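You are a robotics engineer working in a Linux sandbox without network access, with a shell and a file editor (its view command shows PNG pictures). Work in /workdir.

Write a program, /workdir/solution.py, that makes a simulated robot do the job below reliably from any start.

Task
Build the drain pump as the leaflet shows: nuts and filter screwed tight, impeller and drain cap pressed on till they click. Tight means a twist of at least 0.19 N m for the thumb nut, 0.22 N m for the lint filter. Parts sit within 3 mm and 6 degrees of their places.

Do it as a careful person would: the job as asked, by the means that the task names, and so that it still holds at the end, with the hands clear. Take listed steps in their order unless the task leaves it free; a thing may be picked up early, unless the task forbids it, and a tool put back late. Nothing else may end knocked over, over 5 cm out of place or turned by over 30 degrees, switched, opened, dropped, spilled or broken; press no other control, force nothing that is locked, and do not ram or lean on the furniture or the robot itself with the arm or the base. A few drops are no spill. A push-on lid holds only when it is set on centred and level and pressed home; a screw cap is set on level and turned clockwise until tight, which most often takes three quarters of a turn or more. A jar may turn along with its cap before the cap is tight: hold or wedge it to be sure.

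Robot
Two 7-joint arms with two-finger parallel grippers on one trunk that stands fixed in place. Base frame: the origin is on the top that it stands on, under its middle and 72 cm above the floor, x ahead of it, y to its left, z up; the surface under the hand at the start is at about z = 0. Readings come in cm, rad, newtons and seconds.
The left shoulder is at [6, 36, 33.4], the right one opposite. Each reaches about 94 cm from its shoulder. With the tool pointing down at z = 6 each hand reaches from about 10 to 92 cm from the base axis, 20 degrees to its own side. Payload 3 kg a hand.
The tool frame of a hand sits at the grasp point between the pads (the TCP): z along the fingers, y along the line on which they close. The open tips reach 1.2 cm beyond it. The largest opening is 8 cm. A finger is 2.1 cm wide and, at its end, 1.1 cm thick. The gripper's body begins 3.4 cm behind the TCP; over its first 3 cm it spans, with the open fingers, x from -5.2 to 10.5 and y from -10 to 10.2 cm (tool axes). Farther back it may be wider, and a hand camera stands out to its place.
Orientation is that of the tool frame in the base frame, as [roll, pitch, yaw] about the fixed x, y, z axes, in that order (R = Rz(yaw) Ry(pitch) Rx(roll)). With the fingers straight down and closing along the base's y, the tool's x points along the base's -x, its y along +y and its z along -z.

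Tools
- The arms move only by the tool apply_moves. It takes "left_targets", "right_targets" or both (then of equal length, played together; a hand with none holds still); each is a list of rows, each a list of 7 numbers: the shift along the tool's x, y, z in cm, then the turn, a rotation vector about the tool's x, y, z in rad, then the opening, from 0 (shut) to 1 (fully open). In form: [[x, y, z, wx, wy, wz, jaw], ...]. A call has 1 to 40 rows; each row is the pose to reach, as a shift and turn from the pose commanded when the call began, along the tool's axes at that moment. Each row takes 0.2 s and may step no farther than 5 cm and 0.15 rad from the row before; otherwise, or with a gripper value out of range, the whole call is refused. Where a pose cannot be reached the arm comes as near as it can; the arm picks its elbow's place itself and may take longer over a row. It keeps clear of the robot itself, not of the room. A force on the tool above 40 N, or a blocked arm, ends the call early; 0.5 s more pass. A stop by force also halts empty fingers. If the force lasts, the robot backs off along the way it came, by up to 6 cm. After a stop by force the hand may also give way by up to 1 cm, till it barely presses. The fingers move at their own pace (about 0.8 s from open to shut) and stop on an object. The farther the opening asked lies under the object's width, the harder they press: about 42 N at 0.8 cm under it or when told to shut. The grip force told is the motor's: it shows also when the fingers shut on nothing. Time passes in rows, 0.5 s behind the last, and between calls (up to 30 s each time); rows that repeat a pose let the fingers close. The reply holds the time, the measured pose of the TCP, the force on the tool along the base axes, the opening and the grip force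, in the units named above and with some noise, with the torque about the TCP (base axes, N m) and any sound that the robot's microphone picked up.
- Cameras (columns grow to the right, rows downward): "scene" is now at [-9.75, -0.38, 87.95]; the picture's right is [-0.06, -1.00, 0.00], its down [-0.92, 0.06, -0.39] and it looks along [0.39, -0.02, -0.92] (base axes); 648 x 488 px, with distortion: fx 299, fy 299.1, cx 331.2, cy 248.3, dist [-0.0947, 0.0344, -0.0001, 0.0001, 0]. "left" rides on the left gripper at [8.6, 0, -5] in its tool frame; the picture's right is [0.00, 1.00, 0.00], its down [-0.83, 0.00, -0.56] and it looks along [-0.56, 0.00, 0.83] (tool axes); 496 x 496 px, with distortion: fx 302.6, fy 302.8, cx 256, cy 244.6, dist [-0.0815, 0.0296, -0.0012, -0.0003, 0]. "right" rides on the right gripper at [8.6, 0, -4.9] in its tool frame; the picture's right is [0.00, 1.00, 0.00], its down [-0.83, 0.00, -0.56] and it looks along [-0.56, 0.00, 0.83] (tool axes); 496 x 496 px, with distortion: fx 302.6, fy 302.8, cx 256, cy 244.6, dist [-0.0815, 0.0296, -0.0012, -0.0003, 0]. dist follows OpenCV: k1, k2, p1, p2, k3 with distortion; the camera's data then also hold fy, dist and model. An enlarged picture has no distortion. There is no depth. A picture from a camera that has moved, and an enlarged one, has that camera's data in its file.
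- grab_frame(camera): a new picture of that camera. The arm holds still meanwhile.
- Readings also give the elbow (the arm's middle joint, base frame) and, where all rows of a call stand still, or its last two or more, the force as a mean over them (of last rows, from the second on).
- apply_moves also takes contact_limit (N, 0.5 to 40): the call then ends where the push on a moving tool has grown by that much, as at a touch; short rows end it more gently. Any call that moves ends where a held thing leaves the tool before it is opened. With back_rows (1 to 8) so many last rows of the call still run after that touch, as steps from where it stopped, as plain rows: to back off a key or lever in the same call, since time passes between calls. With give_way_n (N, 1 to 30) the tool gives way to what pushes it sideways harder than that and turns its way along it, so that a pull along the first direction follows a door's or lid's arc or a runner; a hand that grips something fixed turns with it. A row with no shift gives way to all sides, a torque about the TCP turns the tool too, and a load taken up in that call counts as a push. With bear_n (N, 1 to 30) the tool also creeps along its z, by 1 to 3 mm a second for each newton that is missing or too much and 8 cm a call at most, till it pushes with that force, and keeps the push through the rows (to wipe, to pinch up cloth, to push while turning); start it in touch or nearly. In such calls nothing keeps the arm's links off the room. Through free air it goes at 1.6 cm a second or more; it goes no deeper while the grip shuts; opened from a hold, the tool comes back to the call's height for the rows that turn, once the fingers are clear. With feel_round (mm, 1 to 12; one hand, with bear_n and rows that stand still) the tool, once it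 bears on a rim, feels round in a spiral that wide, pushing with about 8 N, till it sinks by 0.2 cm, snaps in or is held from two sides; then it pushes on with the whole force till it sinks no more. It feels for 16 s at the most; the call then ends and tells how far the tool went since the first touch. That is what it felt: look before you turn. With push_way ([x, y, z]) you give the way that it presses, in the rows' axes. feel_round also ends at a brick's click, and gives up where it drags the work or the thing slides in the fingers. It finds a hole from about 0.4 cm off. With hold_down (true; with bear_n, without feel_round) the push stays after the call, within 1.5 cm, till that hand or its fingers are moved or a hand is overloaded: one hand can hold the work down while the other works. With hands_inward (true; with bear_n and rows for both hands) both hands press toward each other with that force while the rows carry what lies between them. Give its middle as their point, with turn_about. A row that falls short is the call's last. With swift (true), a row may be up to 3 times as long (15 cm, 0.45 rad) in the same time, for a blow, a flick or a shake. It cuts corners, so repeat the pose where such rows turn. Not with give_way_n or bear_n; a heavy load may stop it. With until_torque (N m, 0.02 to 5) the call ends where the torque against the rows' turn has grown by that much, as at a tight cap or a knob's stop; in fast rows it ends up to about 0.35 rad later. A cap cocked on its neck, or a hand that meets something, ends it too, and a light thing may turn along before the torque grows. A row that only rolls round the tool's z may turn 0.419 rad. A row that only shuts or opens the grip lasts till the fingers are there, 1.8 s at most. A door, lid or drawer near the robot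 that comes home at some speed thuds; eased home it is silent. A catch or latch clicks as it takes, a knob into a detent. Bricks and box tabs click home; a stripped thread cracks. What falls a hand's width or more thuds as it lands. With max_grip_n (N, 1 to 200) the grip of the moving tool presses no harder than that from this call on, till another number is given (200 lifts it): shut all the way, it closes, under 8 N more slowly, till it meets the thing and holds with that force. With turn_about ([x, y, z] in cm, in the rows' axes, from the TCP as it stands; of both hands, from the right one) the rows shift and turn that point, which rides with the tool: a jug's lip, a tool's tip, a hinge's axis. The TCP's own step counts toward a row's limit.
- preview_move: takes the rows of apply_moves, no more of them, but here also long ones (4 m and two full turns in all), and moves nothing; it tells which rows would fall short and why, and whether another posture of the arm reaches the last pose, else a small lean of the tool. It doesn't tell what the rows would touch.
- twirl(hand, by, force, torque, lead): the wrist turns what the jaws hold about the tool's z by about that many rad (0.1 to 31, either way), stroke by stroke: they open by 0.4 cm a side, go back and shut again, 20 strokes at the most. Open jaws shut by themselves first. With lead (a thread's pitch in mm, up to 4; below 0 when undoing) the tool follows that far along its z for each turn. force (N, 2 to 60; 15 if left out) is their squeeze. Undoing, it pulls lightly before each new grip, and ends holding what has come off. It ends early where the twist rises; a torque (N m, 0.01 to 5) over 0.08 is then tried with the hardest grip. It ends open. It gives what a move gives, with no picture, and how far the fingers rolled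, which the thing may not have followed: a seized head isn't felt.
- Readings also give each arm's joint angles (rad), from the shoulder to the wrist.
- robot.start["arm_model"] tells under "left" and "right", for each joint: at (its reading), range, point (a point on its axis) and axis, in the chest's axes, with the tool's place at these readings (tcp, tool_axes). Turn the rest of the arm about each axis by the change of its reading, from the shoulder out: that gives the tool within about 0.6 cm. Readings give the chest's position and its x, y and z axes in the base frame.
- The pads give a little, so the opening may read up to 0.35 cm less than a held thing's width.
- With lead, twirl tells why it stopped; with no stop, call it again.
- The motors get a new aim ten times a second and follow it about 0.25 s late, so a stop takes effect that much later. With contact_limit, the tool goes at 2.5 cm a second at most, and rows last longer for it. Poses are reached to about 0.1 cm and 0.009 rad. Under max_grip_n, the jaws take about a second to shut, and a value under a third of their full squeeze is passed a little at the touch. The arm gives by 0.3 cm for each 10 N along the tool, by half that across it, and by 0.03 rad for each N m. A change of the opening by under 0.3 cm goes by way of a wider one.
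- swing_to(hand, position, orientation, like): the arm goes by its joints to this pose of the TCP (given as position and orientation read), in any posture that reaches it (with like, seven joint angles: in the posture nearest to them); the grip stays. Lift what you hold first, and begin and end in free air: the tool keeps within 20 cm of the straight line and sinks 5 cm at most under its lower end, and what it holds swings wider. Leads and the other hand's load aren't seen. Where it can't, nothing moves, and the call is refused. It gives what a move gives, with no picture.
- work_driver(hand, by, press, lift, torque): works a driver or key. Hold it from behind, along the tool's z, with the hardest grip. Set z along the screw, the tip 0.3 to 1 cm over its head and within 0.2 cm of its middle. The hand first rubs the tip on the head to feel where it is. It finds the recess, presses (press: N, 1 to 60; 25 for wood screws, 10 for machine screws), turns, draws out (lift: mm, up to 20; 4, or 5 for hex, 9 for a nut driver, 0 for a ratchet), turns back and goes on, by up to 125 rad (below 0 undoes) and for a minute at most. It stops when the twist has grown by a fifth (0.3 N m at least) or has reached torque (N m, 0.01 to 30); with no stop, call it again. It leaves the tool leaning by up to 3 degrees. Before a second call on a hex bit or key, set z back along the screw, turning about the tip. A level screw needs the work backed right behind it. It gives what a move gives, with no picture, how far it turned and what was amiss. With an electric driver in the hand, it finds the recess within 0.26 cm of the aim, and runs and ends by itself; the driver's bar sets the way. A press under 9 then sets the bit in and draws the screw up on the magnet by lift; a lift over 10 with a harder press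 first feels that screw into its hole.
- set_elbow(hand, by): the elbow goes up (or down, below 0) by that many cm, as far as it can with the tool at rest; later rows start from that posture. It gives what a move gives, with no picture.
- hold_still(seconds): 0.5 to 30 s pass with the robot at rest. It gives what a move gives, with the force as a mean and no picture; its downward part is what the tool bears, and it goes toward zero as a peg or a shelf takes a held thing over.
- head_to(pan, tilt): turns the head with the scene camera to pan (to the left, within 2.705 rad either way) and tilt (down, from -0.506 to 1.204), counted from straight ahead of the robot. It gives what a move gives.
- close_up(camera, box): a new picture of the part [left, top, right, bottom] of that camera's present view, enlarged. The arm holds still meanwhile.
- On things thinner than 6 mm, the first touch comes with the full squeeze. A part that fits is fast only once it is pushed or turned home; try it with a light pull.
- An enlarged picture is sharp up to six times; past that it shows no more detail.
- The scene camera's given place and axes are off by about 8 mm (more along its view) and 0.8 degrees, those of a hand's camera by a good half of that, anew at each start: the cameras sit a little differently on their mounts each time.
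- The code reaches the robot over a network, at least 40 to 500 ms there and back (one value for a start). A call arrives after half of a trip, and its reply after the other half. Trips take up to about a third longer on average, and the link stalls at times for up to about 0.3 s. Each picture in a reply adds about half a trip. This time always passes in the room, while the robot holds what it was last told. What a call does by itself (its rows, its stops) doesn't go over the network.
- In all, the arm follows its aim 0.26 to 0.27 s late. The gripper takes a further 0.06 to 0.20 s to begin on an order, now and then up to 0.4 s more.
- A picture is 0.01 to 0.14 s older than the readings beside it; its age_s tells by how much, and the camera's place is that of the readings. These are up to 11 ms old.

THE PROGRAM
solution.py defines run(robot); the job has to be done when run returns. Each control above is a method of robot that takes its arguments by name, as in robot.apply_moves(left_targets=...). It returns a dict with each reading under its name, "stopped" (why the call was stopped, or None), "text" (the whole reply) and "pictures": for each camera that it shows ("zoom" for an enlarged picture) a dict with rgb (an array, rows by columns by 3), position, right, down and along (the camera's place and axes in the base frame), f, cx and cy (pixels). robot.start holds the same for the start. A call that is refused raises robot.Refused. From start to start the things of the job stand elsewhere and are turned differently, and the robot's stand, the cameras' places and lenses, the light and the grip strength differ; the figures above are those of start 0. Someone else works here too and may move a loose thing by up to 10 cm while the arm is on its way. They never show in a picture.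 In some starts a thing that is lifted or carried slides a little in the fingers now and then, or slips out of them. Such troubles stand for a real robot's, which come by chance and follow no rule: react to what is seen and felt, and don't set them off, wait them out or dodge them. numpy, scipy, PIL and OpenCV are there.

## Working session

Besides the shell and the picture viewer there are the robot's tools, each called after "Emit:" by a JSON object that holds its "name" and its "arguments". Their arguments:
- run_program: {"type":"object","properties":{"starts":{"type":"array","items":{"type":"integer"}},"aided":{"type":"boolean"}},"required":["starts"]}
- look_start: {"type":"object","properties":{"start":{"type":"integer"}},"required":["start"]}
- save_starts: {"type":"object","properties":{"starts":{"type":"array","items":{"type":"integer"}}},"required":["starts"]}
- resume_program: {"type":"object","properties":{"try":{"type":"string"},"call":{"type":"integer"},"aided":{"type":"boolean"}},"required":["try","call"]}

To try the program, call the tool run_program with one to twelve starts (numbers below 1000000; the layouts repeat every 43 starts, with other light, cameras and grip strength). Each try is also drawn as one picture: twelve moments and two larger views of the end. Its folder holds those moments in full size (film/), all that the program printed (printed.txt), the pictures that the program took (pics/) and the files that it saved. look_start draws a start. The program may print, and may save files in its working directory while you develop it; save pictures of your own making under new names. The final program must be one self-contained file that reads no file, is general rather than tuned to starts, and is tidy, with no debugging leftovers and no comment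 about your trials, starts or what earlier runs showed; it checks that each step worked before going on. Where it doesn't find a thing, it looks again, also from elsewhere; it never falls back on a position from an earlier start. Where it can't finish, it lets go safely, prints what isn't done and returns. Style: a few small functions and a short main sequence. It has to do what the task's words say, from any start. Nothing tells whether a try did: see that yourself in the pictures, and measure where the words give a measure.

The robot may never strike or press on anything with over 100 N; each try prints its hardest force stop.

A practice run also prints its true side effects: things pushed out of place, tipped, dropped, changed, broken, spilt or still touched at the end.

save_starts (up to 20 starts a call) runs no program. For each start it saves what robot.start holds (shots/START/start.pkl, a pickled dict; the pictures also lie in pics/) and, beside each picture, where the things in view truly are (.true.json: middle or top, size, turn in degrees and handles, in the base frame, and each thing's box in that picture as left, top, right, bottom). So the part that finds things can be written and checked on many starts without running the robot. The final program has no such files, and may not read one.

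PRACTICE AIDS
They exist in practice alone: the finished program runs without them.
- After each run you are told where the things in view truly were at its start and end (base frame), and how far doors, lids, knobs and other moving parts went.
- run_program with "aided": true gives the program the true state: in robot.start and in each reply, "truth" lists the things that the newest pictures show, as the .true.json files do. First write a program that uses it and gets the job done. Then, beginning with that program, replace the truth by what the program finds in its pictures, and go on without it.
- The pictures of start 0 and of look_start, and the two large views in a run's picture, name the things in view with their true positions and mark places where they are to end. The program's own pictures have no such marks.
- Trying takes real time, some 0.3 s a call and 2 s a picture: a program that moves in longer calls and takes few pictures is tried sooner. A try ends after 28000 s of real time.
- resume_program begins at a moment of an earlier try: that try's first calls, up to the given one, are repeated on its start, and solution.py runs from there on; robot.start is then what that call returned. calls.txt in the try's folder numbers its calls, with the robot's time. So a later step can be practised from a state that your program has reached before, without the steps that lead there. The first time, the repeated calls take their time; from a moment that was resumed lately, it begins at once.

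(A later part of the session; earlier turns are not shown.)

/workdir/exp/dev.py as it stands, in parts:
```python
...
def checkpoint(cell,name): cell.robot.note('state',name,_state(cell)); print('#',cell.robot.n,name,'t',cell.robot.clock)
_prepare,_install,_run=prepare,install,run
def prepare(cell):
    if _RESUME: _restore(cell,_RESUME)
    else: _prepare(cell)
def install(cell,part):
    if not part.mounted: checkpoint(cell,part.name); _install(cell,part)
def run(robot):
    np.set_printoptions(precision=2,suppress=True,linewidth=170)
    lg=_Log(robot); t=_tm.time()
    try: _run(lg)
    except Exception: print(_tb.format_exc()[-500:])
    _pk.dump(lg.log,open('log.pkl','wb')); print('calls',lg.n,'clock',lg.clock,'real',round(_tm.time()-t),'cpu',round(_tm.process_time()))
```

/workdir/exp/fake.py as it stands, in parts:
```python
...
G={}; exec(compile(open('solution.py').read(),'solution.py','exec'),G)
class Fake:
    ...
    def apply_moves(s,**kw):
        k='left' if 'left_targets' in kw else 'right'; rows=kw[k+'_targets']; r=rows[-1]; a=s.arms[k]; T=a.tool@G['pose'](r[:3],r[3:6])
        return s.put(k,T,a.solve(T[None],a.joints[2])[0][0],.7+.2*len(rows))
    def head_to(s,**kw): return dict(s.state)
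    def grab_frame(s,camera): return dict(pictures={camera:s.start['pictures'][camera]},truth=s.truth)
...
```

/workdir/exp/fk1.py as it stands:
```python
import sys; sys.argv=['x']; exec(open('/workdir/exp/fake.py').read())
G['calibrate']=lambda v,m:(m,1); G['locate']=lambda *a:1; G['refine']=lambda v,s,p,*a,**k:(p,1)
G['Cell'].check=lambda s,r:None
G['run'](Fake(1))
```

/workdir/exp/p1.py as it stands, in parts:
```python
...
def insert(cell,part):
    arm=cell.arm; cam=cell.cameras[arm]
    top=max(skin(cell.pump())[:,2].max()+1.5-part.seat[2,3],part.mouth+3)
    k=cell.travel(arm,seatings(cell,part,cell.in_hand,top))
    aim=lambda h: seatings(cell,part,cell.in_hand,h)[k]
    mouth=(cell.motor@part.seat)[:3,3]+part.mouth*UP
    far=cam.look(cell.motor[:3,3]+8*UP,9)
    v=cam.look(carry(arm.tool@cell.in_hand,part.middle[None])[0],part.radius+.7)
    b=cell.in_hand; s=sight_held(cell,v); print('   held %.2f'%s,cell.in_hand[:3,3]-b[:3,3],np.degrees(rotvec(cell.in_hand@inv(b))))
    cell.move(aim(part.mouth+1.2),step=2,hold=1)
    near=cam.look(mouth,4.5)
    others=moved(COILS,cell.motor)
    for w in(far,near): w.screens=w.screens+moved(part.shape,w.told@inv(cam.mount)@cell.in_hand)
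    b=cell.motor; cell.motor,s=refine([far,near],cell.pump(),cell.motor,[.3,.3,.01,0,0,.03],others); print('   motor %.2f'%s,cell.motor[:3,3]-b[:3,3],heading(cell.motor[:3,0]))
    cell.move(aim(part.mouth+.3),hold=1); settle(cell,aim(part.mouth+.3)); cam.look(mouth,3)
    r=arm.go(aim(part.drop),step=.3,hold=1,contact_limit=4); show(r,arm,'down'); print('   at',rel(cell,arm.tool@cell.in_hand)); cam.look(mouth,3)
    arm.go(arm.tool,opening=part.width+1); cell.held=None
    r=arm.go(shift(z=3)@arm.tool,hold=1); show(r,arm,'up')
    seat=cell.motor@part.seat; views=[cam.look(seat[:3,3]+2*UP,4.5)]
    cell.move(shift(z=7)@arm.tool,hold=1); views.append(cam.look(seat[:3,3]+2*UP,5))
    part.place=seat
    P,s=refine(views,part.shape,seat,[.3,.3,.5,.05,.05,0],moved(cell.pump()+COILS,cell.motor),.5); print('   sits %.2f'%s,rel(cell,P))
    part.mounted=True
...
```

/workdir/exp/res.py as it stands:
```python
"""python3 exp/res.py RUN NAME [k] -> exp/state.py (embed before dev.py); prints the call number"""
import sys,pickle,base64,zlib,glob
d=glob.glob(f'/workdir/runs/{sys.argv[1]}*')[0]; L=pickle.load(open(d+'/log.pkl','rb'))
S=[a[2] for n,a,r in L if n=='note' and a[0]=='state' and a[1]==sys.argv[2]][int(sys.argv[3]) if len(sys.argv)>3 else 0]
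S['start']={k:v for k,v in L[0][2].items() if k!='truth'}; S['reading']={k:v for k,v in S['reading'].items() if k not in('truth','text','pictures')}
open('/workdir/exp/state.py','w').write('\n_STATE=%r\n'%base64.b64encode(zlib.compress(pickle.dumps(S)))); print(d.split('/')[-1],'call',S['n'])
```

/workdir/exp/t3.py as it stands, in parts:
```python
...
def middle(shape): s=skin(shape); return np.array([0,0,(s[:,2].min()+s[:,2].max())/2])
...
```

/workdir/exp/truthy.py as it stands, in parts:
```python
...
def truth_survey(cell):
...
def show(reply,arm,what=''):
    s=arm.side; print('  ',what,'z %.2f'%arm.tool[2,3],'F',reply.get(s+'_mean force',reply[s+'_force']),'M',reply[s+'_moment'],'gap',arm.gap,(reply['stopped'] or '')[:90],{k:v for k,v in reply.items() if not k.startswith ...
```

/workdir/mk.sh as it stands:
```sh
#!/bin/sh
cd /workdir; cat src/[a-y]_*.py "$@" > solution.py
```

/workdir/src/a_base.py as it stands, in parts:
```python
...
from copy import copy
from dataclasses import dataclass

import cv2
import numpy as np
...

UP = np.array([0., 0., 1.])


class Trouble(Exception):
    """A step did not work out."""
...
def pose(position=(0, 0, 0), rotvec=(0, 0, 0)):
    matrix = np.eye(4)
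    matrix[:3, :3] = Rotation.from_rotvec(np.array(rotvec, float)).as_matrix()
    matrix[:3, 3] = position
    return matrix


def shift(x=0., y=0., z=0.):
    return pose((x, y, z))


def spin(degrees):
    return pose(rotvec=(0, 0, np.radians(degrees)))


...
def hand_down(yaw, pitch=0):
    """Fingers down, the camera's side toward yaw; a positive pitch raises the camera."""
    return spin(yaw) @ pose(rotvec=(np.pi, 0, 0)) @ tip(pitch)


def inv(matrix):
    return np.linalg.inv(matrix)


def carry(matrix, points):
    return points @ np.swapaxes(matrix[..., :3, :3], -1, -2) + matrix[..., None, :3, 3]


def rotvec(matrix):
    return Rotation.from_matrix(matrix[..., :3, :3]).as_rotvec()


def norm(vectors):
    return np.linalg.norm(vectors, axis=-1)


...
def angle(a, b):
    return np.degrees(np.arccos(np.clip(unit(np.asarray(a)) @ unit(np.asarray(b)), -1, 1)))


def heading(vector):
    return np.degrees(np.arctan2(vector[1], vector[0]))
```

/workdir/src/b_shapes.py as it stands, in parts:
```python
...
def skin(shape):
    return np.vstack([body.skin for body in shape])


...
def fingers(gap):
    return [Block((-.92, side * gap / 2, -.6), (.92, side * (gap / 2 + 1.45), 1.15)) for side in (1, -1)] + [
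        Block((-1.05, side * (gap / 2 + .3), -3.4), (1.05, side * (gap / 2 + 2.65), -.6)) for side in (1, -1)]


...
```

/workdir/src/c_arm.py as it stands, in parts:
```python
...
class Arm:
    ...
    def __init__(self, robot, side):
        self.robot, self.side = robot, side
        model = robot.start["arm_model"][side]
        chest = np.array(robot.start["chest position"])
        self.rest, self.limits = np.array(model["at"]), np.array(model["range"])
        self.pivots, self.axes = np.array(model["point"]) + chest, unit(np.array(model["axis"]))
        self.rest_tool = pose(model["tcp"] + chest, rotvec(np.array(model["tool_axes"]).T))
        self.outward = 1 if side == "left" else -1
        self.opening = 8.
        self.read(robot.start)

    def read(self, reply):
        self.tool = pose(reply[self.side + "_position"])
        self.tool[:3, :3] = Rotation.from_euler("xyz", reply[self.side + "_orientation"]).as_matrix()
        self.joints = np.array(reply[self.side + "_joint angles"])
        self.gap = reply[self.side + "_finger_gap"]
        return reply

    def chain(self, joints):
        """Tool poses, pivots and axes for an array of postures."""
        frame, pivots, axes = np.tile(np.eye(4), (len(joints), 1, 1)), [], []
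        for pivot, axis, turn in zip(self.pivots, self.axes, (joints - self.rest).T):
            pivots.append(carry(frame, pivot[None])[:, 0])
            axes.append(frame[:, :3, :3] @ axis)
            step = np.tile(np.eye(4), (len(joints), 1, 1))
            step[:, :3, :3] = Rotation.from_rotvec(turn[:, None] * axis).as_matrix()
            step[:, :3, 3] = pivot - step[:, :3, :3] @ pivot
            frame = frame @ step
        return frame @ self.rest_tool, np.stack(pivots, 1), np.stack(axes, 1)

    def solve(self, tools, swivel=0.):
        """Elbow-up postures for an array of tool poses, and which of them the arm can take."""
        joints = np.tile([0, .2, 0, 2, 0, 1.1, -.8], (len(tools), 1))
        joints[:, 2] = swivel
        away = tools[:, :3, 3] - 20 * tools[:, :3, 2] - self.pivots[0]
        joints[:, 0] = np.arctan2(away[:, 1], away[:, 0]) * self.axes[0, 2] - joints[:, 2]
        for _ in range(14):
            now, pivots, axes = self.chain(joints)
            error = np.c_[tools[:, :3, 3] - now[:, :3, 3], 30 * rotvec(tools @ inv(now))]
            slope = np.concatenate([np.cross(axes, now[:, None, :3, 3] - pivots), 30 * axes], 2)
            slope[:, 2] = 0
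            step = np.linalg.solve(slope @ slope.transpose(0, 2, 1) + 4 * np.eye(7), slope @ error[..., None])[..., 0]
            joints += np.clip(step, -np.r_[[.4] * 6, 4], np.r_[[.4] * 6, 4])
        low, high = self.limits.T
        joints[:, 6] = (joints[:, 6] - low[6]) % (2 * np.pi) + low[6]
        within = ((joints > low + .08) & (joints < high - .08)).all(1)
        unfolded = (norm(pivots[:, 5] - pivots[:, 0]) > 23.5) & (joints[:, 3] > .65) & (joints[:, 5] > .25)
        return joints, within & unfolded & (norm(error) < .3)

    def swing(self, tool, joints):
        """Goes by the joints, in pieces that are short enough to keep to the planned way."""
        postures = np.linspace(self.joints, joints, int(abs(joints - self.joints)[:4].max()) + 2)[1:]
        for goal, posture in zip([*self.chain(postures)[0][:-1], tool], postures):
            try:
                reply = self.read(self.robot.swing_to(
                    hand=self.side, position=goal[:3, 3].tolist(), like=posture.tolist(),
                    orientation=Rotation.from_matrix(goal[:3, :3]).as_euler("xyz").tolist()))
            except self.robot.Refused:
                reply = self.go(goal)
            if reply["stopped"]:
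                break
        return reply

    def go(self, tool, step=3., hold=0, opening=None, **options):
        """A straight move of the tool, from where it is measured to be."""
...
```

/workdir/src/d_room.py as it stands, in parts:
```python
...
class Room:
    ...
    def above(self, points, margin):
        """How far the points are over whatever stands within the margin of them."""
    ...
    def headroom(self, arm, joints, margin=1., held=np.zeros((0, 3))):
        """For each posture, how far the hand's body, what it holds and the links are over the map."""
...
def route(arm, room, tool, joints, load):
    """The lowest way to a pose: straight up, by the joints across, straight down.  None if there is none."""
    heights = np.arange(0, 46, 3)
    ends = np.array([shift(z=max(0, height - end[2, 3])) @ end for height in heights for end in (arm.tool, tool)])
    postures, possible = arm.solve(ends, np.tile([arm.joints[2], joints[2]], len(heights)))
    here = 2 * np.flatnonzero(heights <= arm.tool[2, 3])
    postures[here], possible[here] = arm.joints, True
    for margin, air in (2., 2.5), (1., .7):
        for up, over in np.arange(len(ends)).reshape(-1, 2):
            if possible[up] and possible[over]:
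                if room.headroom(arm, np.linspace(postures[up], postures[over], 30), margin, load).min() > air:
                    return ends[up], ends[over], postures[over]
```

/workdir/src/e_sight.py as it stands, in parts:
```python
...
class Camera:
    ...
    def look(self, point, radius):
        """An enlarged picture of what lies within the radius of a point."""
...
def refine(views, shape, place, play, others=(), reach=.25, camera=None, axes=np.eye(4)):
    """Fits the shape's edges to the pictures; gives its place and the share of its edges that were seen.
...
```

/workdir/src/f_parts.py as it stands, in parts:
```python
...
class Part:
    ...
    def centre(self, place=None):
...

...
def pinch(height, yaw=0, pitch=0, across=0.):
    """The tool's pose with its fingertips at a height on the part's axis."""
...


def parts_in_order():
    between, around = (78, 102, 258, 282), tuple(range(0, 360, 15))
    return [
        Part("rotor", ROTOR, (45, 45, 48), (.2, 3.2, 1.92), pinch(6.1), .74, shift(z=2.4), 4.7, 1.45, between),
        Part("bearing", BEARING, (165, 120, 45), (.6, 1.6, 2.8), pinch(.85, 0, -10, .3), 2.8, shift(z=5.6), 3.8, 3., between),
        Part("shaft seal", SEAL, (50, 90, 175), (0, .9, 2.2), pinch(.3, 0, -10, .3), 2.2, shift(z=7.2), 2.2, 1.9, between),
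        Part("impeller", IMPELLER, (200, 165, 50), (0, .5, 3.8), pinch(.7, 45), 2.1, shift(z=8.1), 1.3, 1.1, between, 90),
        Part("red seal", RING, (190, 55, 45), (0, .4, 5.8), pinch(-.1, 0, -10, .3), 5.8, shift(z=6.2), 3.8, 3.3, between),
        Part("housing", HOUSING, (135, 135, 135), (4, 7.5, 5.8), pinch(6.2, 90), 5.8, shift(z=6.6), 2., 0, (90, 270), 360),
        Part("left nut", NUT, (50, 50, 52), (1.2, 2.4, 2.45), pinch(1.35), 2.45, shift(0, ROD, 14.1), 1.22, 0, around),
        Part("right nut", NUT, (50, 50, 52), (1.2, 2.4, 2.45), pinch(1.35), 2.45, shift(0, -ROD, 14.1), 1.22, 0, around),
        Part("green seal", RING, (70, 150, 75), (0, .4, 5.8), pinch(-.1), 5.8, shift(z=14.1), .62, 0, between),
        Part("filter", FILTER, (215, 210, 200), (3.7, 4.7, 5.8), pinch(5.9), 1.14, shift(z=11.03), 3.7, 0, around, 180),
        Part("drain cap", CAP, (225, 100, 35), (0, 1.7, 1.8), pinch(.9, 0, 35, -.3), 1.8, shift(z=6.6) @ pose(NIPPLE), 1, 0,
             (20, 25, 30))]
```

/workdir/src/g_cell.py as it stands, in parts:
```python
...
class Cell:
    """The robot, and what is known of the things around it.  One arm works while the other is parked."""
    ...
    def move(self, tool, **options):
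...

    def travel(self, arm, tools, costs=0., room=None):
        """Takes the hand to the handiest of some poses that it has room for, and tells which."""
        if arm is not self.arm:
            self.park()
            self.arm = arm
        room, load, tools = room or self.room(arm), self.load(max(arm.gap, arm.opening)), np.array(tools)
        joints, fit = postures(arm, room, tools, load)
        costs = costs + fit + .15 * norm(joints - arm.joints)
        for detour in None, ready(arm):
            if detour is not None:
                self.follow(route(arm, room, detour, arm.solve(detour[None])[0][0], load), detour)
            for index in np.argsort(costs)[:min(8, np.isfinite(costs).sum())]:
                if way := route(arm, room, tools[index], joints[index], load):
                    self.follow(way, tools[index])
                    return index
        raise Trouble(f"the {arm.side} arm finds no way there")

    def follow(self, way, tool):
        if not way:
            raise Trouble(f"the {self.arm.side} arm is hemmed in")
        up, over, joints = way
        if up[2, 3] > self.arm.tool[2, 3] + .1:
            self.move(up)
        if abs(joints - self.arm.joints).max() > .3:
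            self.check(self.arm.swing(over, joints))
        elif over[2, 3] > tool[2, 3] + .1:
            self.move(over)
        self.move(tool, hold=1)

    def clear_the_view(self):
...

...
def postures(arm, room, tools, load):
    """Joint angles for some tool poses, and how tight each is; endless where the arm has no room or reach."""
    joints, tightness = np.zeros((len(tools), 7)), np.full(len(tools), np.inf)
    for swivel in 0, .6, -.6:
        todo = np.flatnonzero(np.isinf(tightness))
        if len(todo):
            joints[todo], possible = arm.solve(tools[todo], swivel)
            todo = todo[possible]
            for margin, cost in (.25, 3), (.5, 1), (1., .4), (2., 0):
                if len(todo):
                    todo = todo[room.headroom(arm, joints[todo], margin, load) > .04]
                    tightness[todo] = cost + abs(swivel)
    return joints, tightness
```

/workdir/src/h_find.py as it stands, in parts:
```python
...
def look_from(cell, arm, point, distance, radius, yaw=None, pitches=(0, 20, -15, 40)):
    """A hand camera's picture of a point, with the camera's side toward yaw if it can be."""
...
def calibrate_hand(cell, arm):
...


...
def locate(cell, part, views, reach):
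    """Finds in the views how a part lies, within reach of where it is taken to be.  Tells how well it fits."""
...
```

```bash
cd /workdir && python3 - <<'E'
s=open('src/c_arm.py').read()
s=s.replace(" & (joints[:, 3] > .65) & (joints[:, 5] > .25)"," & (joints[:, 3] > .65)")
open('src/c_arm.py','w').write(s)
s=open('src/g_cell.py').read()
s=s.replace("tightness[todo] = cost + abs(swivel)","tightness[todo] = cost + abs(swivel) + .5 * (joints[todo, 5] < .2)")
open('src/g_cell.py','w').write(s)
s=open('src/f_parts.py').read()
s=s.replace("shift(z=2.4), 4.7, 1.45","shift(z=2.3), 4.8, 1.55").replace("pinch(.85, 0, -10, .3), 2.8, shift(z=5.6), 3.8, 3.,","pinch(1.05, 0, -10, .3), 2.8, shift(z=5.6), 3.7, 2.8,")
s=s.replace("pinch(.3, 0, -10, .3), 2.2, shift(z=7.2), 2.2, 1.9","pinch(.4, 0, -10, .3), 2.2, shift(z=7.2), 2.1, 1.8").replace("pinch(.7, 45), 2.1, shift(z=8.1), 1.3, 1.1","pinch(.85, 45), 2.1, shift(z=8.1), 1.2, .85")
open('src/f_parts.py','w').write(s)
E
cat > src/i_handle.py <<'E'


# ---------------------------------------------------------------- picking up

@dataclass
class Grip:
    arm: Arm
    tool: np.ndarray
    width: float
    final: bool               # whether the part can go in as it is held


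def seatings(cell, part, in_hand, height):
    """The tool poses that hold a part at a height over its seat, turned so that the hand has room."""
    seat, tool = cell.motor @ shift(z=height) @ part.seat, inv(in_hand)
    turns = [0] if part.period == 360 else np.array(part.yaws) - heading(tool[:3, 0])
    return np.array([seat @ spin(turn) @ tool for turn in turns])


def final_grips(cell, part, arm, place):
    """The tool poses on an upright part from which the arm can go on to put it in."""
    room, load = cell.room(arm, part, pump=False), skin(fingers(part.width))
    holds = [spin(turn) @ part.hold for turn in range(0, 360, np.clip(part.period, 10, 180))]
    usable = [np.isfinite(postures(arm, room, seatings(cell, part, inv(hold), 5), load)[1]).any()
              for hold in holds[:2 if part.period == 360 else 1]]
    return [place @ hold for hold, use in zip(holds, usable * len(holds)) if use]


def cross_grips(part):
    """The tool poses that close level across a part however it lies, and what is bad about each."""
    low, high, width = part.girth
    band = carry(part.place, np.linspace(low, high, 20)[:, None] * UP)
    lean = heading(part.place[:3, 2])
    for yaw in range(0, 360, 30) if part.tilt < 6 else (lean, lean + 180):
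        for pitch, across, depth in product(np.linspace(*PITCHES, 9), (0, .45, -.45), (.3, .6, .9, 1.2)):
            tool = pose(band.mean(0)) @ hand_down(yaw, pitch) @ shift(-across, 0, -depth)
            x, _, z = carry(inv(tool), band).T
            touch = ((abs(x) < .8) & (abs(z - .3) < .78)).mean() * (high - low)
            x, y, z = carry(inv(tool) @ part.place, part.skin).T
            if touch > .38 and z.min() > -3.2 and abs(y[(abs(x) < 1.1) & (z < 1.2)]).max() < width / 2 + .15:
                righted = pitch + part.tilt * np.cos(np.radians(yaw - lean))
                left = abs(righted - np.clip(righted, *PITCHES))
                yield tool, left / 4 + (abs(pitch) + abs(righted)) / 80 + abs(across) + 2 * max(0, .8 - touch)


def plan_grip(cell, part):
    """The handiest grip on a part: one in which it can go in, or else one for setting it up elsewhere."""
    for final in (True, False) if part.tilt < 1 else (False,):
        plans, width = [], part.width if final else part.girth[2]
        crossing = [] if final else list(cross_grips(part))
        for arm in cell.arms:
            choice = [(tool, 0) for tool in final_grips(cell, part, arm, part.place)] if final else crossing
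            if choice:
                tools, costs = map(np.array, zip(*choice))
                joints, tightness = postures(arm, cell.room(arm, part), tools, skin(fingers(width + 1.2)))
                costs = costs + tightness + .15 * norm(joints - arm.joints) + 2 * (arm is not cell.arm)
                if np.isfinite(costs).any():
                    plans.append((costs.min(), Grip(arm, tools[costs.argmin()], width, final)))
        if plans:
            return min(plans, key=lambda plan: plan[0])[1]


def approach(cell, part):
    """Looks at a part from nearer and nearer; ends with the open fingers over it, and gives the grip."""
    grip = plan_grip(cell, part)
    arm = grip.arm
    views = [look_from(cell, arm, part.centre(), 15, part.radius + 3, heading(grip.tool[:3, 0]))]
    print('   far %.2f' % locate(cell, part, views, 2.5), part.centre(), part.tilt)
    for _ in range(3):
        grip = plan_grip(cell, part)
        if not grip:
            raise Trouble(f"there is no room for the fingers at the {part.name}")
        grip.arm.opening, seen = grip.width + 1.2, part.place
        rise = carry(part.place, part.skin)[:, 2].max() + 3 - grip.tool[2, 3]
        cell.travel(grip.arm, [shift(z=rise) @ grip.tool], room=cell.room(grip.arm, part))
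        views.append(cell.cameras[grip.arm].look(part.centre(), part.radius + 1.5))
        print('   near %.2f' % locate(cell, part, views, 1.), part.centre(), part.tilt, grip.final)
        if angle(seen[:3, 2], part.place[:3, 2]) < 5 and norm(part.centre(seen) - part.centre()) < .3:
            turn = part.place @ inv(seen) if part.period > 1 and part.tilt < 1 else pose(part.centre() - part.centre(seen))
            return Grip(grip.arm, turn @ grip.tool, grip.width, grip.final)
    raise Trouble(f"the {part.name} does not show clearly")


def take(cell, part, grip):
    arm = grip.arm
    cell.move(shift(z=.8) @ grip.tool, contact_limit=8)
    cell.move(grip.tool, hold=1, contact_limit=8)
    settle(cell, grip.tool, .08)
    arm.go(arm.tool, opening=max(0, grip.width - 1))
    print('   gap', arm.gap, grip.width)
    cell.held, cell.in_hand = part, inv(arm.tool) @ part.place
    cell.in_hand[1, 3] -= carry(cell.in_hand, part.middle[None])[0, 1]
    cell.move(shift(z=3) @ arm.tool, step=1.5)


def let_go(cell, rise=3., widen=1.):
    arm, cell.held = cell.arm, None
    arm.go(arm.tool, opening=arm.gap + widen)
    cell.move(shift(z=rise) @ arm.tool, hold=1)


def free_spots(cell, part):
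    """Level spots with room around them, the best first."""
    room, spots = cell.room(cell.arm, part), np.mgrid[16:52:2, -44:45:2, 0:1].reshape(3, -1).T.astype(float)
    local = carry(inv(cell.board), spots)
    edge = np.maximum(abs(local[:, 0] - 2) - 12.5, abs(local[:, 1]) - 31)
    spots[:, 2] = (edge < 0) * cell.board[2, 3]
    free = sum(room.above(spots, margin) > -low for margin, low in ((4, .2), (6, 1.2), (6, 3.5), (9, 3.5), (12, 3.5)))
    costs = .05 * norm(spots - part.centre()) + .05 * norm(spots - cell.motor[:3, 3]) - free
    fitting = (abs(edge) > part.radius + 1) & (room.above(spots, round(part.radius + 2.5)) > -.2)
    return spots[fitting][np.argsort(costs[fitting])]


def set_up(cell, part):
    """Puts the held part down on a free spot, as upright as the hand can turn it."""
    arm, axis = cell.arm, cell.in_hand[:3, 2]
    pitch = np.clip(np.degrees(np.arctan2(axis[0], -axis[2])), *PITCHES)
    room, load = cell.room(arm), cell.load(arm.gap + 1)
    for spot in free_spots(cell, part)[:60:3]:
        tools = [hand_down(yaw, pitch) for yaw in range(0, 360, 15)]
        tools = np.array([pose(spot - [*part.centre(tool @ cell.in_hand)[:2], carry(tool, load)[:, 2].min() - .1]) @ tool
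                          for tool in tools])
        tightness = postures(arm, room, tools, load)[1]
        if tightness.min() < 2 and any(np.isfinite(postures(other, cell.room(other), np.array(grips), load[:0])[1]).any()
                                       for other in cell.arms if (grips := final_grips(cell, part, other, pose(spot)))):
            tool = tools[cell.travel(arm, shift(z=2.5) @ tools, tightness, room)]
            arm.go(shift(z=-.1) @ tool, step=.5, hold=1, contact_limit=3)
            part.place = arm.tool @ cell.in_hand
            return let_go(cell, 4)
    raise Trouble(f"there is no free spot for the {part.name}")


def pick_up(cell, part):
    """Takes a part in the grip in which it goes in, setting it up on a free spot first where that is needed."""
    for _ in range(6):
        grip = approach(cell, part)
        take(cell, part, grip)
        if grip.final:
            return
        set_up(cell, part)
    raise Trouble(f"the {part.name} does not stand up")


def settle(cell, tool, within=.045):
    """Takes out what friction has left of a move."""
    arm = cell.arm
    for _ in range(5):
        error = inv(arm.tool) @ tool
        if norm(error[:3, 3]) < within and norm(rotvec(error)) < .012:
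            break
        cell.move(arm.tool @ pose(.6 * error[:3, 3], .6 * rotvec(error)), hold=1)


def sight_held(cell, view):
    """Measures how the part sits between the fingers."""
    part, tool = cell.held, cell.arm.tool
    place, score = refine([view], part.shape, tool @ cell.in_hand, [.15, .04, .04, .03, .08, .1 * (part.period > 1)], axes=tool)
    cell.in_hand = inv(tool) @ place
    return score
E
python3 - <<'E'
s=open('/workdir/src/a_base.py').read()
s=s.replace("from dataclasses import dataclass\n","from dataclasses import dataclass\nfrom itertools import product\n").replace("UP = np.array([0., 0., 1.])\n","UP = np.array([0., 0., 1.])\nPITCHES = (-28, 48)           # how far the hand can lean while its fingertips are at the table\n")
open('/workdir/src/a_base.py','w').write(s)
s=open('/workdir/exp/p1.py').read()
s=s[:s.index('def run(')]+'''def prepare(cell):
    cell.clear_the_view(); truth_survey(cell)
    for arm in cell.arms[::-1]: calibrate_hand(cell,arm); print(arm.side,cell.motor[:3,3])
def install(cell,part):
    pick_up(cell,part); checkpoint(cell,part.name+' held'); insert(cell,part)
def run(robot):
    cell=Cell(robot); prepare(cell)
    for part in cell.parts[:4]: install(cell,part)
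    checkpoint(cell,'end')
    look_from(cell,cell.arm,cell.motor[:3,3]+8*UP,13,4.5,180,(35,20))
'''
s=s.replace("arm.go(arm.tool,opening=part.width+1); cell.held=None\n    r=arm.go(shift(z=3)@arm.tool,hold=1); show(r,arm,'up')","let_go(cell); show(cell.robot.last,arm,'up')")
open('/workdir/exp/p1.py','w').write(s)
E
./mk.sh exp/truthy.py exp/p1.py exp/dev.py; python3 exp/fk1.py | grep -v -e held -e motor -e sits; python3 -c "
exec(open('exp/ds.py').read())
print(hand_down(0,30)[:3,:3], (inv(hand_down(0,30)))[:3,2])"; rm -f log.pkl
```

```text
right [30.5 12.   1. ]
left [30.5 12.   1. ]
# 36 rotor t 55.97004165700504
   far 1.00 [27.8 -6.4  4.5] 0.00011459665254114654
   near 1.00 [27.8 -6.4  4.5] 0.00011459665254114654 True
   gap 8.01 0.74
   down z 12.10 F [0.1, -0.6, 1.4] M [-0.02, -0.05, 0.0] gap 8.01  {}
   at [-0.   -0.    3.85] tilt 0.0
   up z 15.10 F [0.1, -0.6, 1.4] M [-0.02, -0.05, 0.0] gap 8.01  {}
# 62 bearing t 83.78050085417101
   far 1.00 [18.4  6.1  0.8] 0.00011459665254114654
   near 1.00 [18.4  6.1  0.8] 0.00011459665254114654 True
   gap 8.01 2.8
   down z 11.63 F [0.1, -0.6, 1.4] M [-0.02, -0.05, 0.0] gap 8.01  {}
   at [-0.   0.   8.4] tilt 0.0
   up z 14.63 F [0.1, -0.6, 1.4] M [-0.02, -0.05, 0.0] gap 8.01  {}
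# 89 shaft seal t 114.27511947429984
   far 1.00 [18.9 23.9  0.5] 0.00011459665254114654
    ~~~~~~~^^^^^^^^^^^
  File "solution.py", line 892, in pick_up
    grip = approach(cell, part)
  File "solution.py", line 831, in approach
    cell.travel(grip.arm, [shift(z=rise) @ grip.tool], room=cell.room(grip.arm, part))
    ~~~~~~~~~~~^^^^^^^^^^^^^^^^^^^^^^^^^^^^^^^^^^^^^^^^^^^^^^^^^^^^^^^^^^^^^^^^^^^^^^^
  File "solution.py", line 645, in travel
    raise Trouble(f"the {arm.side} arm finds no way there")
Trouble: the right arm finds no way there

calls 105 clock 140.87335834985882 real 15 cpu 21
[[ 0.87  0.    0.5 ]
 [ 0.   -1.   -0.  ]
 [ 0.5   0.   -0.87]] [ 0.5   0.   -0.87]
```

```bash
cd /workdir && cat > exp/t4.py <<'E'
import sys; sys.argv=['x']; exec(open('/workdir/exp/fake.py').read()); globals().update(G)
np.set_printoptions(precision=2,suppress=True,linewidth=170)
rb=Fake(1); cell=Cell(rb); cell.clear_the_view=None; truth_survey(cell)
p=cell.parts[2]; p.place=shift(18.9,23.9,0); cell.parts[0].mounted=cell.parts[1].mounted=True
for arm in cell.arms:
    room=cell.room(arm,p); T=np.array([p.place@spin(t)@p.hold for t in range(0,360,10)]);  load=skin(fingers(3.4))
    for h in(0,2.4,10):
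        q,t=postures(arm,room,shift(z=h)@T,load); print(arm.side,h,[(i*10,round(float(x),1)) for i,x in enumerate(t) if np.isfinite(x)][:12])
        if h==0 and np.isfinite(t).any(): print(q[t.argmin()],arm.chain(q[t.argmin()][None])[1][0,[3,5]])
E
python3 exp/t4.py
```

```text
left 0 []
left 2.4 []
left 10 []
right 0 [(0, 3.0)]
[ 1.34  0.72  0.    1.89  0.31  0.59 -2.06] [[12.22 -9.65 51.68]
 [18.3  16.15 22.69]]
right 2.4 [(0, 0.4), (10, 3.0), (270, 0.4), (280, 0.4), (290, 0.0), (300, 0.0), (310, 0.0), (320, 0.4), (330, 0.4), (340, 0.4), (350, 0.0)]
right 10 [(0, 0.4), (10, 3.0), (270, 0.4), (280, 0.4), (290, 0.0), (300, 0.0), (310, 0.0), (320, 0.4), (330, 0.4), (340, 0.4), (350, 0.0)]
```

```bash
cd /workdir && cat > exp/t5.py <<'E'
import sys; sys.argv=['x']; exec(open('/workdir/exp/fake.py').read())
G['calibrate']=lambda v,m:(m,1); G['locate']=lambda *a:1; G['refine']=lambda v,s,p,*a,**k:(p,1)
G['Cell'].check=lambda s,r:None
tr=G['Cell'].travel; globals().update(G)
def travel(s,arm,tools,costs=0.,room=None):
    try: return tr(s,arm,tools,costs,room)
    except Trouble:
        load=s.load(max(arm.gap,arm.opening)); q,t=postures(arm,room,np.array(tools),load); print('FAIL',arm.gap,arm.opening,tools[0][:3,3],heading(tools[0][:3,0]),q,t,arm.joints)
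        for h in range(0,46,6):
            e=np.array([shift(z=max(0,h-x[2,3]))@x for x in(arm.tool,tools[0])]); p,ok=arm.solve(e,[arm.joints[2],q[0,2]]); print(h,ok,room.headroom(arm,np.linspace(*p,10),1.,load))
        raise
G['Cell'].travel=travel
G['run'](Fake(1))
E
python3 exp/t5.py | grep -A10 FAIL; rm -f log.pkl
```

```text
FAIL 7.99 3.4000000000000004 [18.44 23.9   3.95] 6.123389437450171e-17 [[ 1.37  0.65  0.    1.96 -0.02  0.53 -1.76]] [3.] [ 0.   -0.56  0.    2.49 -0.    1.21  0.  ]
0 [ True  True] [ 13.66  13.22  14.18   7.71   5.17   9.6    6.1    1.22  -2.67 -91.68]
6 [ True  True] [ 13.66  13.27  14.26   8.16   7.42  11.19   7.29   2.69  -0.41 -89.63]
12 [ True  True] [ 13.66  13.41  14.5   11.13  11.48  13.99  10.83   4.55   4.85 -83.63]
18 [ True  True] [ 13.66  13.59  14.77  14.21  15.65  14.87  15.25   8.8   11.   -77.63]
24 [ True  True] [ 13.66  13.8   15.07  14.86  14.37  15.61  14.77  11.59  14.86 -71.63]
30 [ True  True] [ 13.66  14.04  15.4   15.41  15.19  16.27  15.68  15.92  15.66 -65.63]
36 [ True  True] [ 13.66  14.31  15.76  16.    16.02  15.83  16.47  15.86  16.11 -59.63]
42 [ True  True] [ 15.6   16.37  17.19  17.52  17.65  17.56  17.43  16.9   16.3  -53.63]
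art)
  File "solution.py", line 831, in approach
```

```bash
cd /workdir && python3 - <<'E'
s=open('src/g_cell.py').read()
s=s.replace('''            todo = todo[possible]
            for margin, cost in (.25, 3), (.5, 1), (1., .4), (2., 0):
                if len(todo):
                    todo = todo[room.headroom(arm, joints[todo], margin, load) > .04]
''','''            todo = todo[possible]
            for margin, air, cost in (1., -15, np.inf), (.25, .04, 3), (.5, .04, 1), (1., .04, .4), (2., .04, 0):
                if len(todo):
                    todo = todo[room.headroom(arm, joints[todo], margin, load) > air]
''')
open('src/g_cell.py','w').write(s)
E
./mk.sh exp/truthy.py exp/p1.py exp/dev.py; python3 exp/fk1.py | grep -v -e held -e motor -e sits -e far -e ' up ' -e down -e gap; rm -f log.pkl
```

```text
right [30.5 12.   1. ]
left [30.5 12.   1. ]
# 36 rotor t 55.97004165700504
   near 1.00 [27.8 -6.4  4.5] 0.00011459665254114654 True
   at [-0.   -0.    3.85] tilt 0.0
# 62 bearing t 83.78050085417101
   near 1.00 [18.4  6.1  0.8] 0.00011459665254114654 True
   at [-0.   0.   8.4] tilt 0.0
# 89 shaft seal t 114.27511947429984
   near 1.00 [18.9 23.9  0.5] 0.00011459665254114654 False
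   near 1.00 [24.   28.    1.45] 0.00011459665254114654 True
   at [0. 0. 9.] tilt 0.0
# 140 impeller t 171.7716396447575
   near 1.00 [21.7 11.6  2. ] 0.00011459665254114654 False
   near 1.00 [24.   28.    1.95] 0.00011459665254114654 True
   at [ 0.   -0.    8.95] tilt 0.0
# 181 end t 217.06696940720212
calls 184 clock 221.02440330554208 real 59 cpu 69
```

Emit:
{"name": "run_program", "arguments": {"starts": [1], "aided": true}}

```text
start 1: the program ran to its end; ended at 136 s after 69 calls; force stops 0; side effects: none; picture: runs/021_start1/film.png
truly, at the start (base frame, cm): magnet rotor middle [27.8, -6.4, 4.5], turned -141.0 degrees; brass bearing middle [18.4, 6.1, 0.8], turned -108.0 degrees; shaft seal middle [18.9, 23.9, 0.5], turned -71.0 degrees; red housing seal middle [33.5, 33.5, 2.0], turned -90.0 degrees; pump housing middle [38.2, -4.0, 5.1], turned -90.0 degrees; green filter seal middle [40.9, 37.0, 2.0], turned -90.0 degrees; thumb nut middle [30.0, 0.1, 2.2], turned 71.0 degrees; thumb nut middle [19.1, -1.6, 1.2], turned 121.0 degrees; impeller middle [21.7, 11.6, 2.0], turned 5.0 degrees; lint filter middle [38.8, -17.1, 4.6], turned -19.0 degrees; drain cap middle [26.9, -21.5, 1.0], turned -135.0 degrees; pump leaflet middle [60.7, 2.1, 13.3], turned -90.0 degrees; pump motor middle [31.7, 12.0, 8.7], turned -90.0 degrees; blue work board middle [32.5, 12.0, 1.0], turned -90.0 degrees
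truly, at the end (base frame, cm): magnet rotor middle [30.5, 12.0, 6.7], turned 91.0 degrees; brass bearing middle [18.4, 6.1, 0.8], turned -108.0 degrees; shaft seal middle [18.9, 23.9, 0.5], turned -71.0 degrees; red housing seal middle [33.5, 33.5, 2.0], turned -90.0 degrees; pump housing middle [38.2, -4.0, 5.1], turned -90.0 degrees; green filter seal middle [40.9, 37.0, 2.0], turned -90.0 degrees; thumb nut middle [30.0, 0.1, 2.2], turned 71.0 degrees; thumb nut middle [19.1, -1.6, 1.2], turned 121.0 degrees; impeller middle [21.7, 11.6, 2.0], turned 5.0 degrees; lint filter middle [38.8, -17.1, 4.6], turned -19.0 degrees; drain cap middle [26.9, -21.5, 1.0], turned -135.0 degrees; pump motor middle [31.7, 12.0, 8.7], turned -90.0 degrees
right [30.46 11.97  1.  ]
left [30.6  11.97  1.03]
# 36 rotor t 73.2
   far 0.69 [27.9  -6.42  4.5 ] 0.00011459665254114654
   near 0.72 [27.9  -6.41  4.5 ] 0.00011459347208369784 True
   gap 0.67 0.74
# 46 rotor held t 97.3
   held 0.72 [ 0.02  0.09 -0.01] [-0.26  1.09  0.  ]
   motor 0.66 [0.01 0.02 0.01] -0.45164328795638503
   down z 12.13 F [1.1, -0.2, -1.1] M [0.03, 0.0, 0.01] gap 0.67  {}
   at [ 0.04 -0.01  3.87] tilt 0.2
   up z 15.22 F [0.5, 0.5, -0.7] M [0.01, -0.05, 0.01] gap 1.69  {}
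   sits 0.68 [0.09 0.06 2.24] tilt 1.0
# 63 bearing t 121.9
   far 0.88 [18.51  6.08  0.8 ] 0.00011459665254114654
e+' held'); insert(cell,part)
    ~~~~~~~^^^^^^^^^^^
  File "solution.py", line 892, in pick_up
    grip = approach(cell, part)
  File "solution.py", line 831, in approach
    cell.travel(grip.arm, [shift(z=rise) @ grip.tool], room=cell.room(grip.arm, part))
    ~~~~~~~~~~~^^^^^^^^^^^^^^^^^^^^^^^^^^^^^^^^^^^^^^^^^^^^^^^^^^^^^^^^^^^^^^^^^^^^^^^
  File "solution.py", line 645, in travel
    raise Trouble(f"the {arm.side} arm finds no way there")
<run_path>.Trouble: the left arm finds no way there

calls 69 clock 136.2 real 194 cpu 16
```

```bash
cd /workdir && cat > exp/t5.py <<'E'
import sys; sys.argv=['x']; exec(open('/workdir/exp/fake.py').read()); globals().update(G)
np.set_printoptions(precision=2,suppress=True,linewidth=170)
L=pickle.load(open('runs/021_start1/log.pkl','rb')); S=[a[2] for n,a,r in L if n=='note' and a[0]=='state'][-1]
rb=Fake(1); cell=Cell(rb); G['_restore'](cell,S)
for n,a,r in L[-6:]: print(n,r.get('left_position'),r.get('left_joint angles'),r.get('stopped'))
last=[r for n,a,r in L if 'clock' in r][-2]
for a in cell.arms: a.read(last)
p=cell.parts[1]; p.place=shift(18.51,6.08,0); g=plan_grip(cell,p); arm=g.arm; room=cell.room(arm,p); print(g.final,heading(g.tool[:3,0]))
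for h in(0,1,2.4,3,5):
    print(h,postures(arm,room,np.array([shift(z=h)@g.tool]),cell.load(4)),postures(arm,room,np.array([shift(z=h)@g.tool]),cell.load(arm.gap))[1],arm.gap)
E
python3 exp/t5.py
```

```text
apply_moves [30.59, 12.17, 24.07] [0.773, -0.517, -0.01, 2.841, 0.019, 0.806, -0.623] None
swing_to [18.44, 6.09, 24.01] [0.621, -0.682, 0.614, 2.866, 0.473, 0.918, 1.607] None
apply_moves [18.23, 6.22, 15.86] [0.578, -0.417, 0.738, 2.943, 0.518, 0.579, 1.613] None
close_up None None None
swing_to [43.98, 36.06, 38.0] [0.0, -0.557, -0.002, 2.491, 0.0, 1.206, -0.003] None
apply_moves [43.99, 35.94, 37.99] [0.002, -0.557, 0.0, 2.491, 0.002, 1.206, -0.002] None
True 160.0
0 (array([[ 1.45,  0.35,  0.  ,  2.89,  0.72, -0.24,  0.39]]), array([3.5])) [1.5] 1.69
1 (array([[ 1.6 ,  0.34, -0.6 ,  2.71, -1.68, -0.08,  2.38]]), array([inf])) [inf] 1.69
2.4 (array([[ 1.59,  0.25, -0.6 ,  2.8 , -1.41, -0.03,  2.07]]), array([inf])) [inf] 1.69
3 (array([[ 1.59,  0.21, -0.6 ,  2.83, -1.31, -0.01,  1.98]]), array([1.1])) [1.1] 1.69
5 (array([[ 0.99,  0.08,  0.  ,  2.88, -1.2 ,  0.11,  1.82]]), array([0.5])) [0.5] 1.69
```

```bash
cd /workdir && python3 - <<'E'
s=open('src/c_arm.py').read()
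a=s.index("    def chain(self"); b=s.index("    def swing(self")
s=s[:a]+'''    def chain(self, joints):
        """Tool poses, pivots and axes for an array of postures."""
        frame, frames = np.eye(4), []
        for screw, turn in zip(self.screws, (joints - self.rest).T[..., None, None]):
            frame = frame @ (np.eye(4) + np.sin(turn) * screw + (1 - np.cos(turn)) * (screw @ screw))
            frames.append(frame)
        frames = np.stack(frames, 1)
        axes = frames[..., :3, :3] @ self.axes[..., None]
        return frame @ self.rest_tool, carry(frames, self.pivots[:, None])[:, :, 0], axes[..., 0]

    def solve(self, tools, like=None, swivel=0.):
        """Postures for an array of tool poses, elbow up or like some given ones, and which the arm can take."""
        joints = np.zeros((len(tools), 7)) + ([0, .2, swivel, 2, 0, 1.1, -.8] if like is None else like)
        if like is None:
            away = tools[:, :3, 3] - 20 * tools[:, :3, 2] - self.pivots[0]
            joints[:, 0] = np.arctan2(away[:, 1], away[:, 0]) * self.axes[0, 2] - swivel
            joints[:, 6] += (rotvec(tools @ inv(self.chain(joints)[0])) * self.chain(joints)[2][:, 6]).sum(1)
        wanted, stiffness = joints.copy(), np.array([0, 0, 8, 0, 4, 0, 0])
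        for ease in np.r_[[1.] * 10, .1, .01, .001, .001]:
            now, pivots, axes = self.chain(joints)
            error = np.c_[tools[:, :3, 3] - now[:, :3, 3], 30 * rotvec(tools @ inv(now))]
            slope = np.concatenate([np.cross(axes, now[:, None, :3, 3] - pivots), 30 * axes], 2)
            pull = slope @ error[..., None] + (ease * stiffness * (wanted - joints))[..., None]
            step = np.linalg.solve(slope @ slope.transpose(0, 2, 1) + np.diag(1 + ease * stiffness), pull)[..., 0]
            joints += np.clip(step, -.4, .4)
        low, high = self.limits.T + np.outer([1, -1], [.08] * 6 + [.2 if like is None else .03])
        if like is None:
            joints[:, 6] = (joints[:, 6] - low[6]) % (2 * np.pi) + low[6]
        return joints, ((joints > low) & (joints < high)).all(1) & (joints[:, 3] > .65) & (norm(error) < .3)

'''+s[b:]
s=s.replace('''        self.rest_tool =''','''        self.screws = np.zeros((7, 4, 4))
        self.screws[:, :3, :3] = np.cross(np.eye(3), self.axes[:, None])
        self.screws[:, :3, 3] = np.cross(self.pivots, self.axes)
        self.rest_tool =''')
open('src/c_arm.py','w').write(s)
s=open('src/d_room.py').read()
s=s.replace("arm.solve(ends, np.tile([arm.joints[2], joints[2]], len(heights)))","arm.solve(ends, np.tile([arm.joints, joints], (len(heights), 1)))")
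open('src/d_room.py','w').write(s)
s=open('src/g_cell.py').read()
s=s.replace('''arm.solve(tools[todo], swivel)
            todo = todo[possible]
''','''arm.solve(tools[todo], swivel=swivel)
            todo = todo[possible & (norm((arm.chain(joints[todo])[1][:, 5] - arm.pivots[0])[:, :2]) > 24)]
''')
s=s.replace('''costs=0., room=None):
        """Takes the hand to the handiest of some poses that it has room for, and tells which."""''','''costs=0., room=None, over=0.):
        """Takes the hand to a height over the handiest of some poses that it has room for, and tells which."""''')
s=s.replace('''                if way := route(arm, room, tools[index], joints[index], load):
                    self.follow(way, tools[index])
''','''                if way := route(arm, room, shift(z=over) @ tools[index], joints[index], load):
                    self.follow(way, shift(z=over) @ tools[index])
''')
s=s.replace("self.load(max(arm.gap, arm.opening))","self.load(arm.gap if self.held else arm.opening)")
s=s.replace('''        up, over, joints = way
        if up[2, 3] > self.arm.tool[2, 3] + .1:
''','''        up, over, joints = way
        if up[2, 3] > self.arm.tool[2, 3] + .1 or not self.held and abs(self.arm.gap - self.arm.opening) > .5:
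''')
open('src/g_cell.py','w').write(s)
s=open('src/i_handle.py').read()
s=s.replace("cell.travel(grip.arm, [shift(z=rise) @ grip.tool], room=cell.room(grip.arm, part))","cell.travel(grip.arm, [grip.tool], room=cell.room(grip.arm, part), over=rise)")
s=s.replace("cell.travel(arm, shift(z=2.5) @ tools, tightness, room)","cell.travel(arm, tools, room=room, over=2.5)")
open('src/i_handle.py','w').write(s)
s=open('src/f_parts.py').read()
s=s.replace("shift(z=2.3), 4.8, 1.55","shift(z=2.2), 4.9, 1.65").replace("shift(z=5.6), 3.7, 2.8,","shift(z=5.6), 3.6, 2.8,").replace("shift(z=7.2), 2.1, 1.8","shift(z=7.2), 2., 1.75").replace("shift(z=8.1), 1.2, .85","shift(z=8.1), 1.1, .85")
open('src/f_parts.py','w').write(s)
s=open('exp/fake.py').read()
s=s.replace("a.solve(T[None],a.joints[2])[0][0]","s.ik(a,T)").replace("    def head_to","""    def ik(s,a,T):
        q,ok=a.solve(T[None],a.joints)
        if not ok[0] and (G['norm'](a.chain(q)[0][0,:3,3]-T[:3,3])>.3 or (q[0]<a.limits[:,0]).any() or (q[0]>a.limits[:,1]).any()): print('!! row unreachable',a.side,T[:3,3],q)
        return q[0]
    def head_to""")
open('exp/fake.py','w').write(s)
E
cat > exp/t6.py <<'E'
import sys,time; sys.argv=['x']; exec(open('/workdir/exp/fake.py').read()); globals().update(G)
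np.set_printoptions(precision=2,suppress=True,linewidth=170)
rb=Fake(1); cell=Cell(rb); arm=cell.arms[0]
print(arm.chain(arm.joints[None])[0][0]-arm.tool)
rng=np.random.default_rng(0)
for pitch in(0,-10,25,48,-28):
    T=np.array([shift(rng.uniform(12,55),rng.uniform(-30,45),2)@hand_down(rng.uniform(0,360),pitch) for i in range(1000)])
    t=time.time(); q,ok=arm.solve(T); t=time.time()-t; f,pv,_=arm.chain(q); err=norm(f[:,:3,3]-T[:,:3,3]); far=norm((pv[:,5]-pv[:,0])[:,:2])>24
    q2,ok2=arm.solve(shift(z=15)@T,q)
    print(pitch,'%.2fs'%t,'conv',(err<.3).mean(),'ok',(ok&far).mean(),'raised ok',ok2[ok&far].mean(),'q3',np.percentile(abs(q[ok&far,2]),[50,95]),'q5',np.percentile(abs(q[ok&far,4]),[50,95]),'err',np.percentile(err[ok],[50,95]),'elbow z',pv[ok&far,3,2].min())
E
./mk.sh exp/truthy.py exp/p1.py exp/dev.py; python3 exp/t6.py
```

```text
[[ 0.    0.    0.    0.05]
 [ 0.    0.   -0.    0.01]
 [-0.   -0.    0.    0.03]
 [ 0.    0.    0.    0.  ]]
0 0.13s conv 1.0 ok 0.591 raised ok 1.0 q3 [0. 0.] q5 [0. 0.] err [0. 0.] elbow z 32.01492860026843
-10 0.13s conv 0.986 ok 0.605 raised ok 0.9785123966942149 q3 [0.12 0.41] q5 [0.12 0.3 ] err [0. 0.] elbow z 33.37821572202406
25 0.13s conv 0.983 ok 0.741 raised ok 0.941970310391363 q3 [0.17 0.48] q5 [0.38 1.75] err [0. 0.] elbow z 31.91742240557953
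48 0.13s conv 0.944 ok 0.703 raised ok 0.968705547652916 q3 [0.14 0.5 ] q5 [0.6  2.22] err [0. 0.] elbow z 30.775328687897314
-28 0.14s conv 0.984 ok 0.567 raised ok 0.91005291005291 q3 [0.15 0.57] q5 [0.32 1.79] err [0. 0.] elbow z 33.29692357833039
```

```bash
cd /workdir && python3 exp/res.py 021 bearing && ./mk.sh exp/truthy.py exp/p1.py exp/state.py exp/dev.py && cat > exp/fk1.py <<'E'
import sys; sys.argv=['x']; exec(open('/workdir/exp/fake.py').read())
G['calibrate']=lambda v,m:(m,1); G['locate']=lambda *a:1; G['refine']=lambda v,s,p,*a,**k:(p,1)
G['Cell'].check=lambda s,r:None
f=Fake(1)
if G['_RESUME']:
    f.state.update(G['_RESUME']['reading']); [a.read(f.state) for a in f.arms.values()]
G['run'](f)
E
python3 exp/fk1.py | grep -v -e held -e motor -e sits -e far -e ' up ' -e down -e gap; rm -f log.pkl
```

```text
021_start1 call 63
# 63 bearing t 0
   near 1.00 [18.4  6.1  0.8] 0.00011459665254114654 True
   at [0.  0.  8.4] tilt 0.0
# 91 shaft seal t 150.2490745551457
   near 1.00 [18.9 23.9  0.5] 0.00011459665254114654 False
   near 1.00 [24.   28.    1.45] 0.00011459347208369784 True
   at [0.   0.   8.95] tilt 0.0
# 142 impeller t 207.6215591376615
   near 1.00 [21.7 11.6  2. ] 0.00011459665254114654 False
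   near 1.00 [24.   28.    1.95] 0.00011459665254114654 True
   at [0.   0.   8.95] tilt 0.0
# 184 end t 253.08197656733742
calls 187 clock 257.0636381080005 real 53 cpu 58
```

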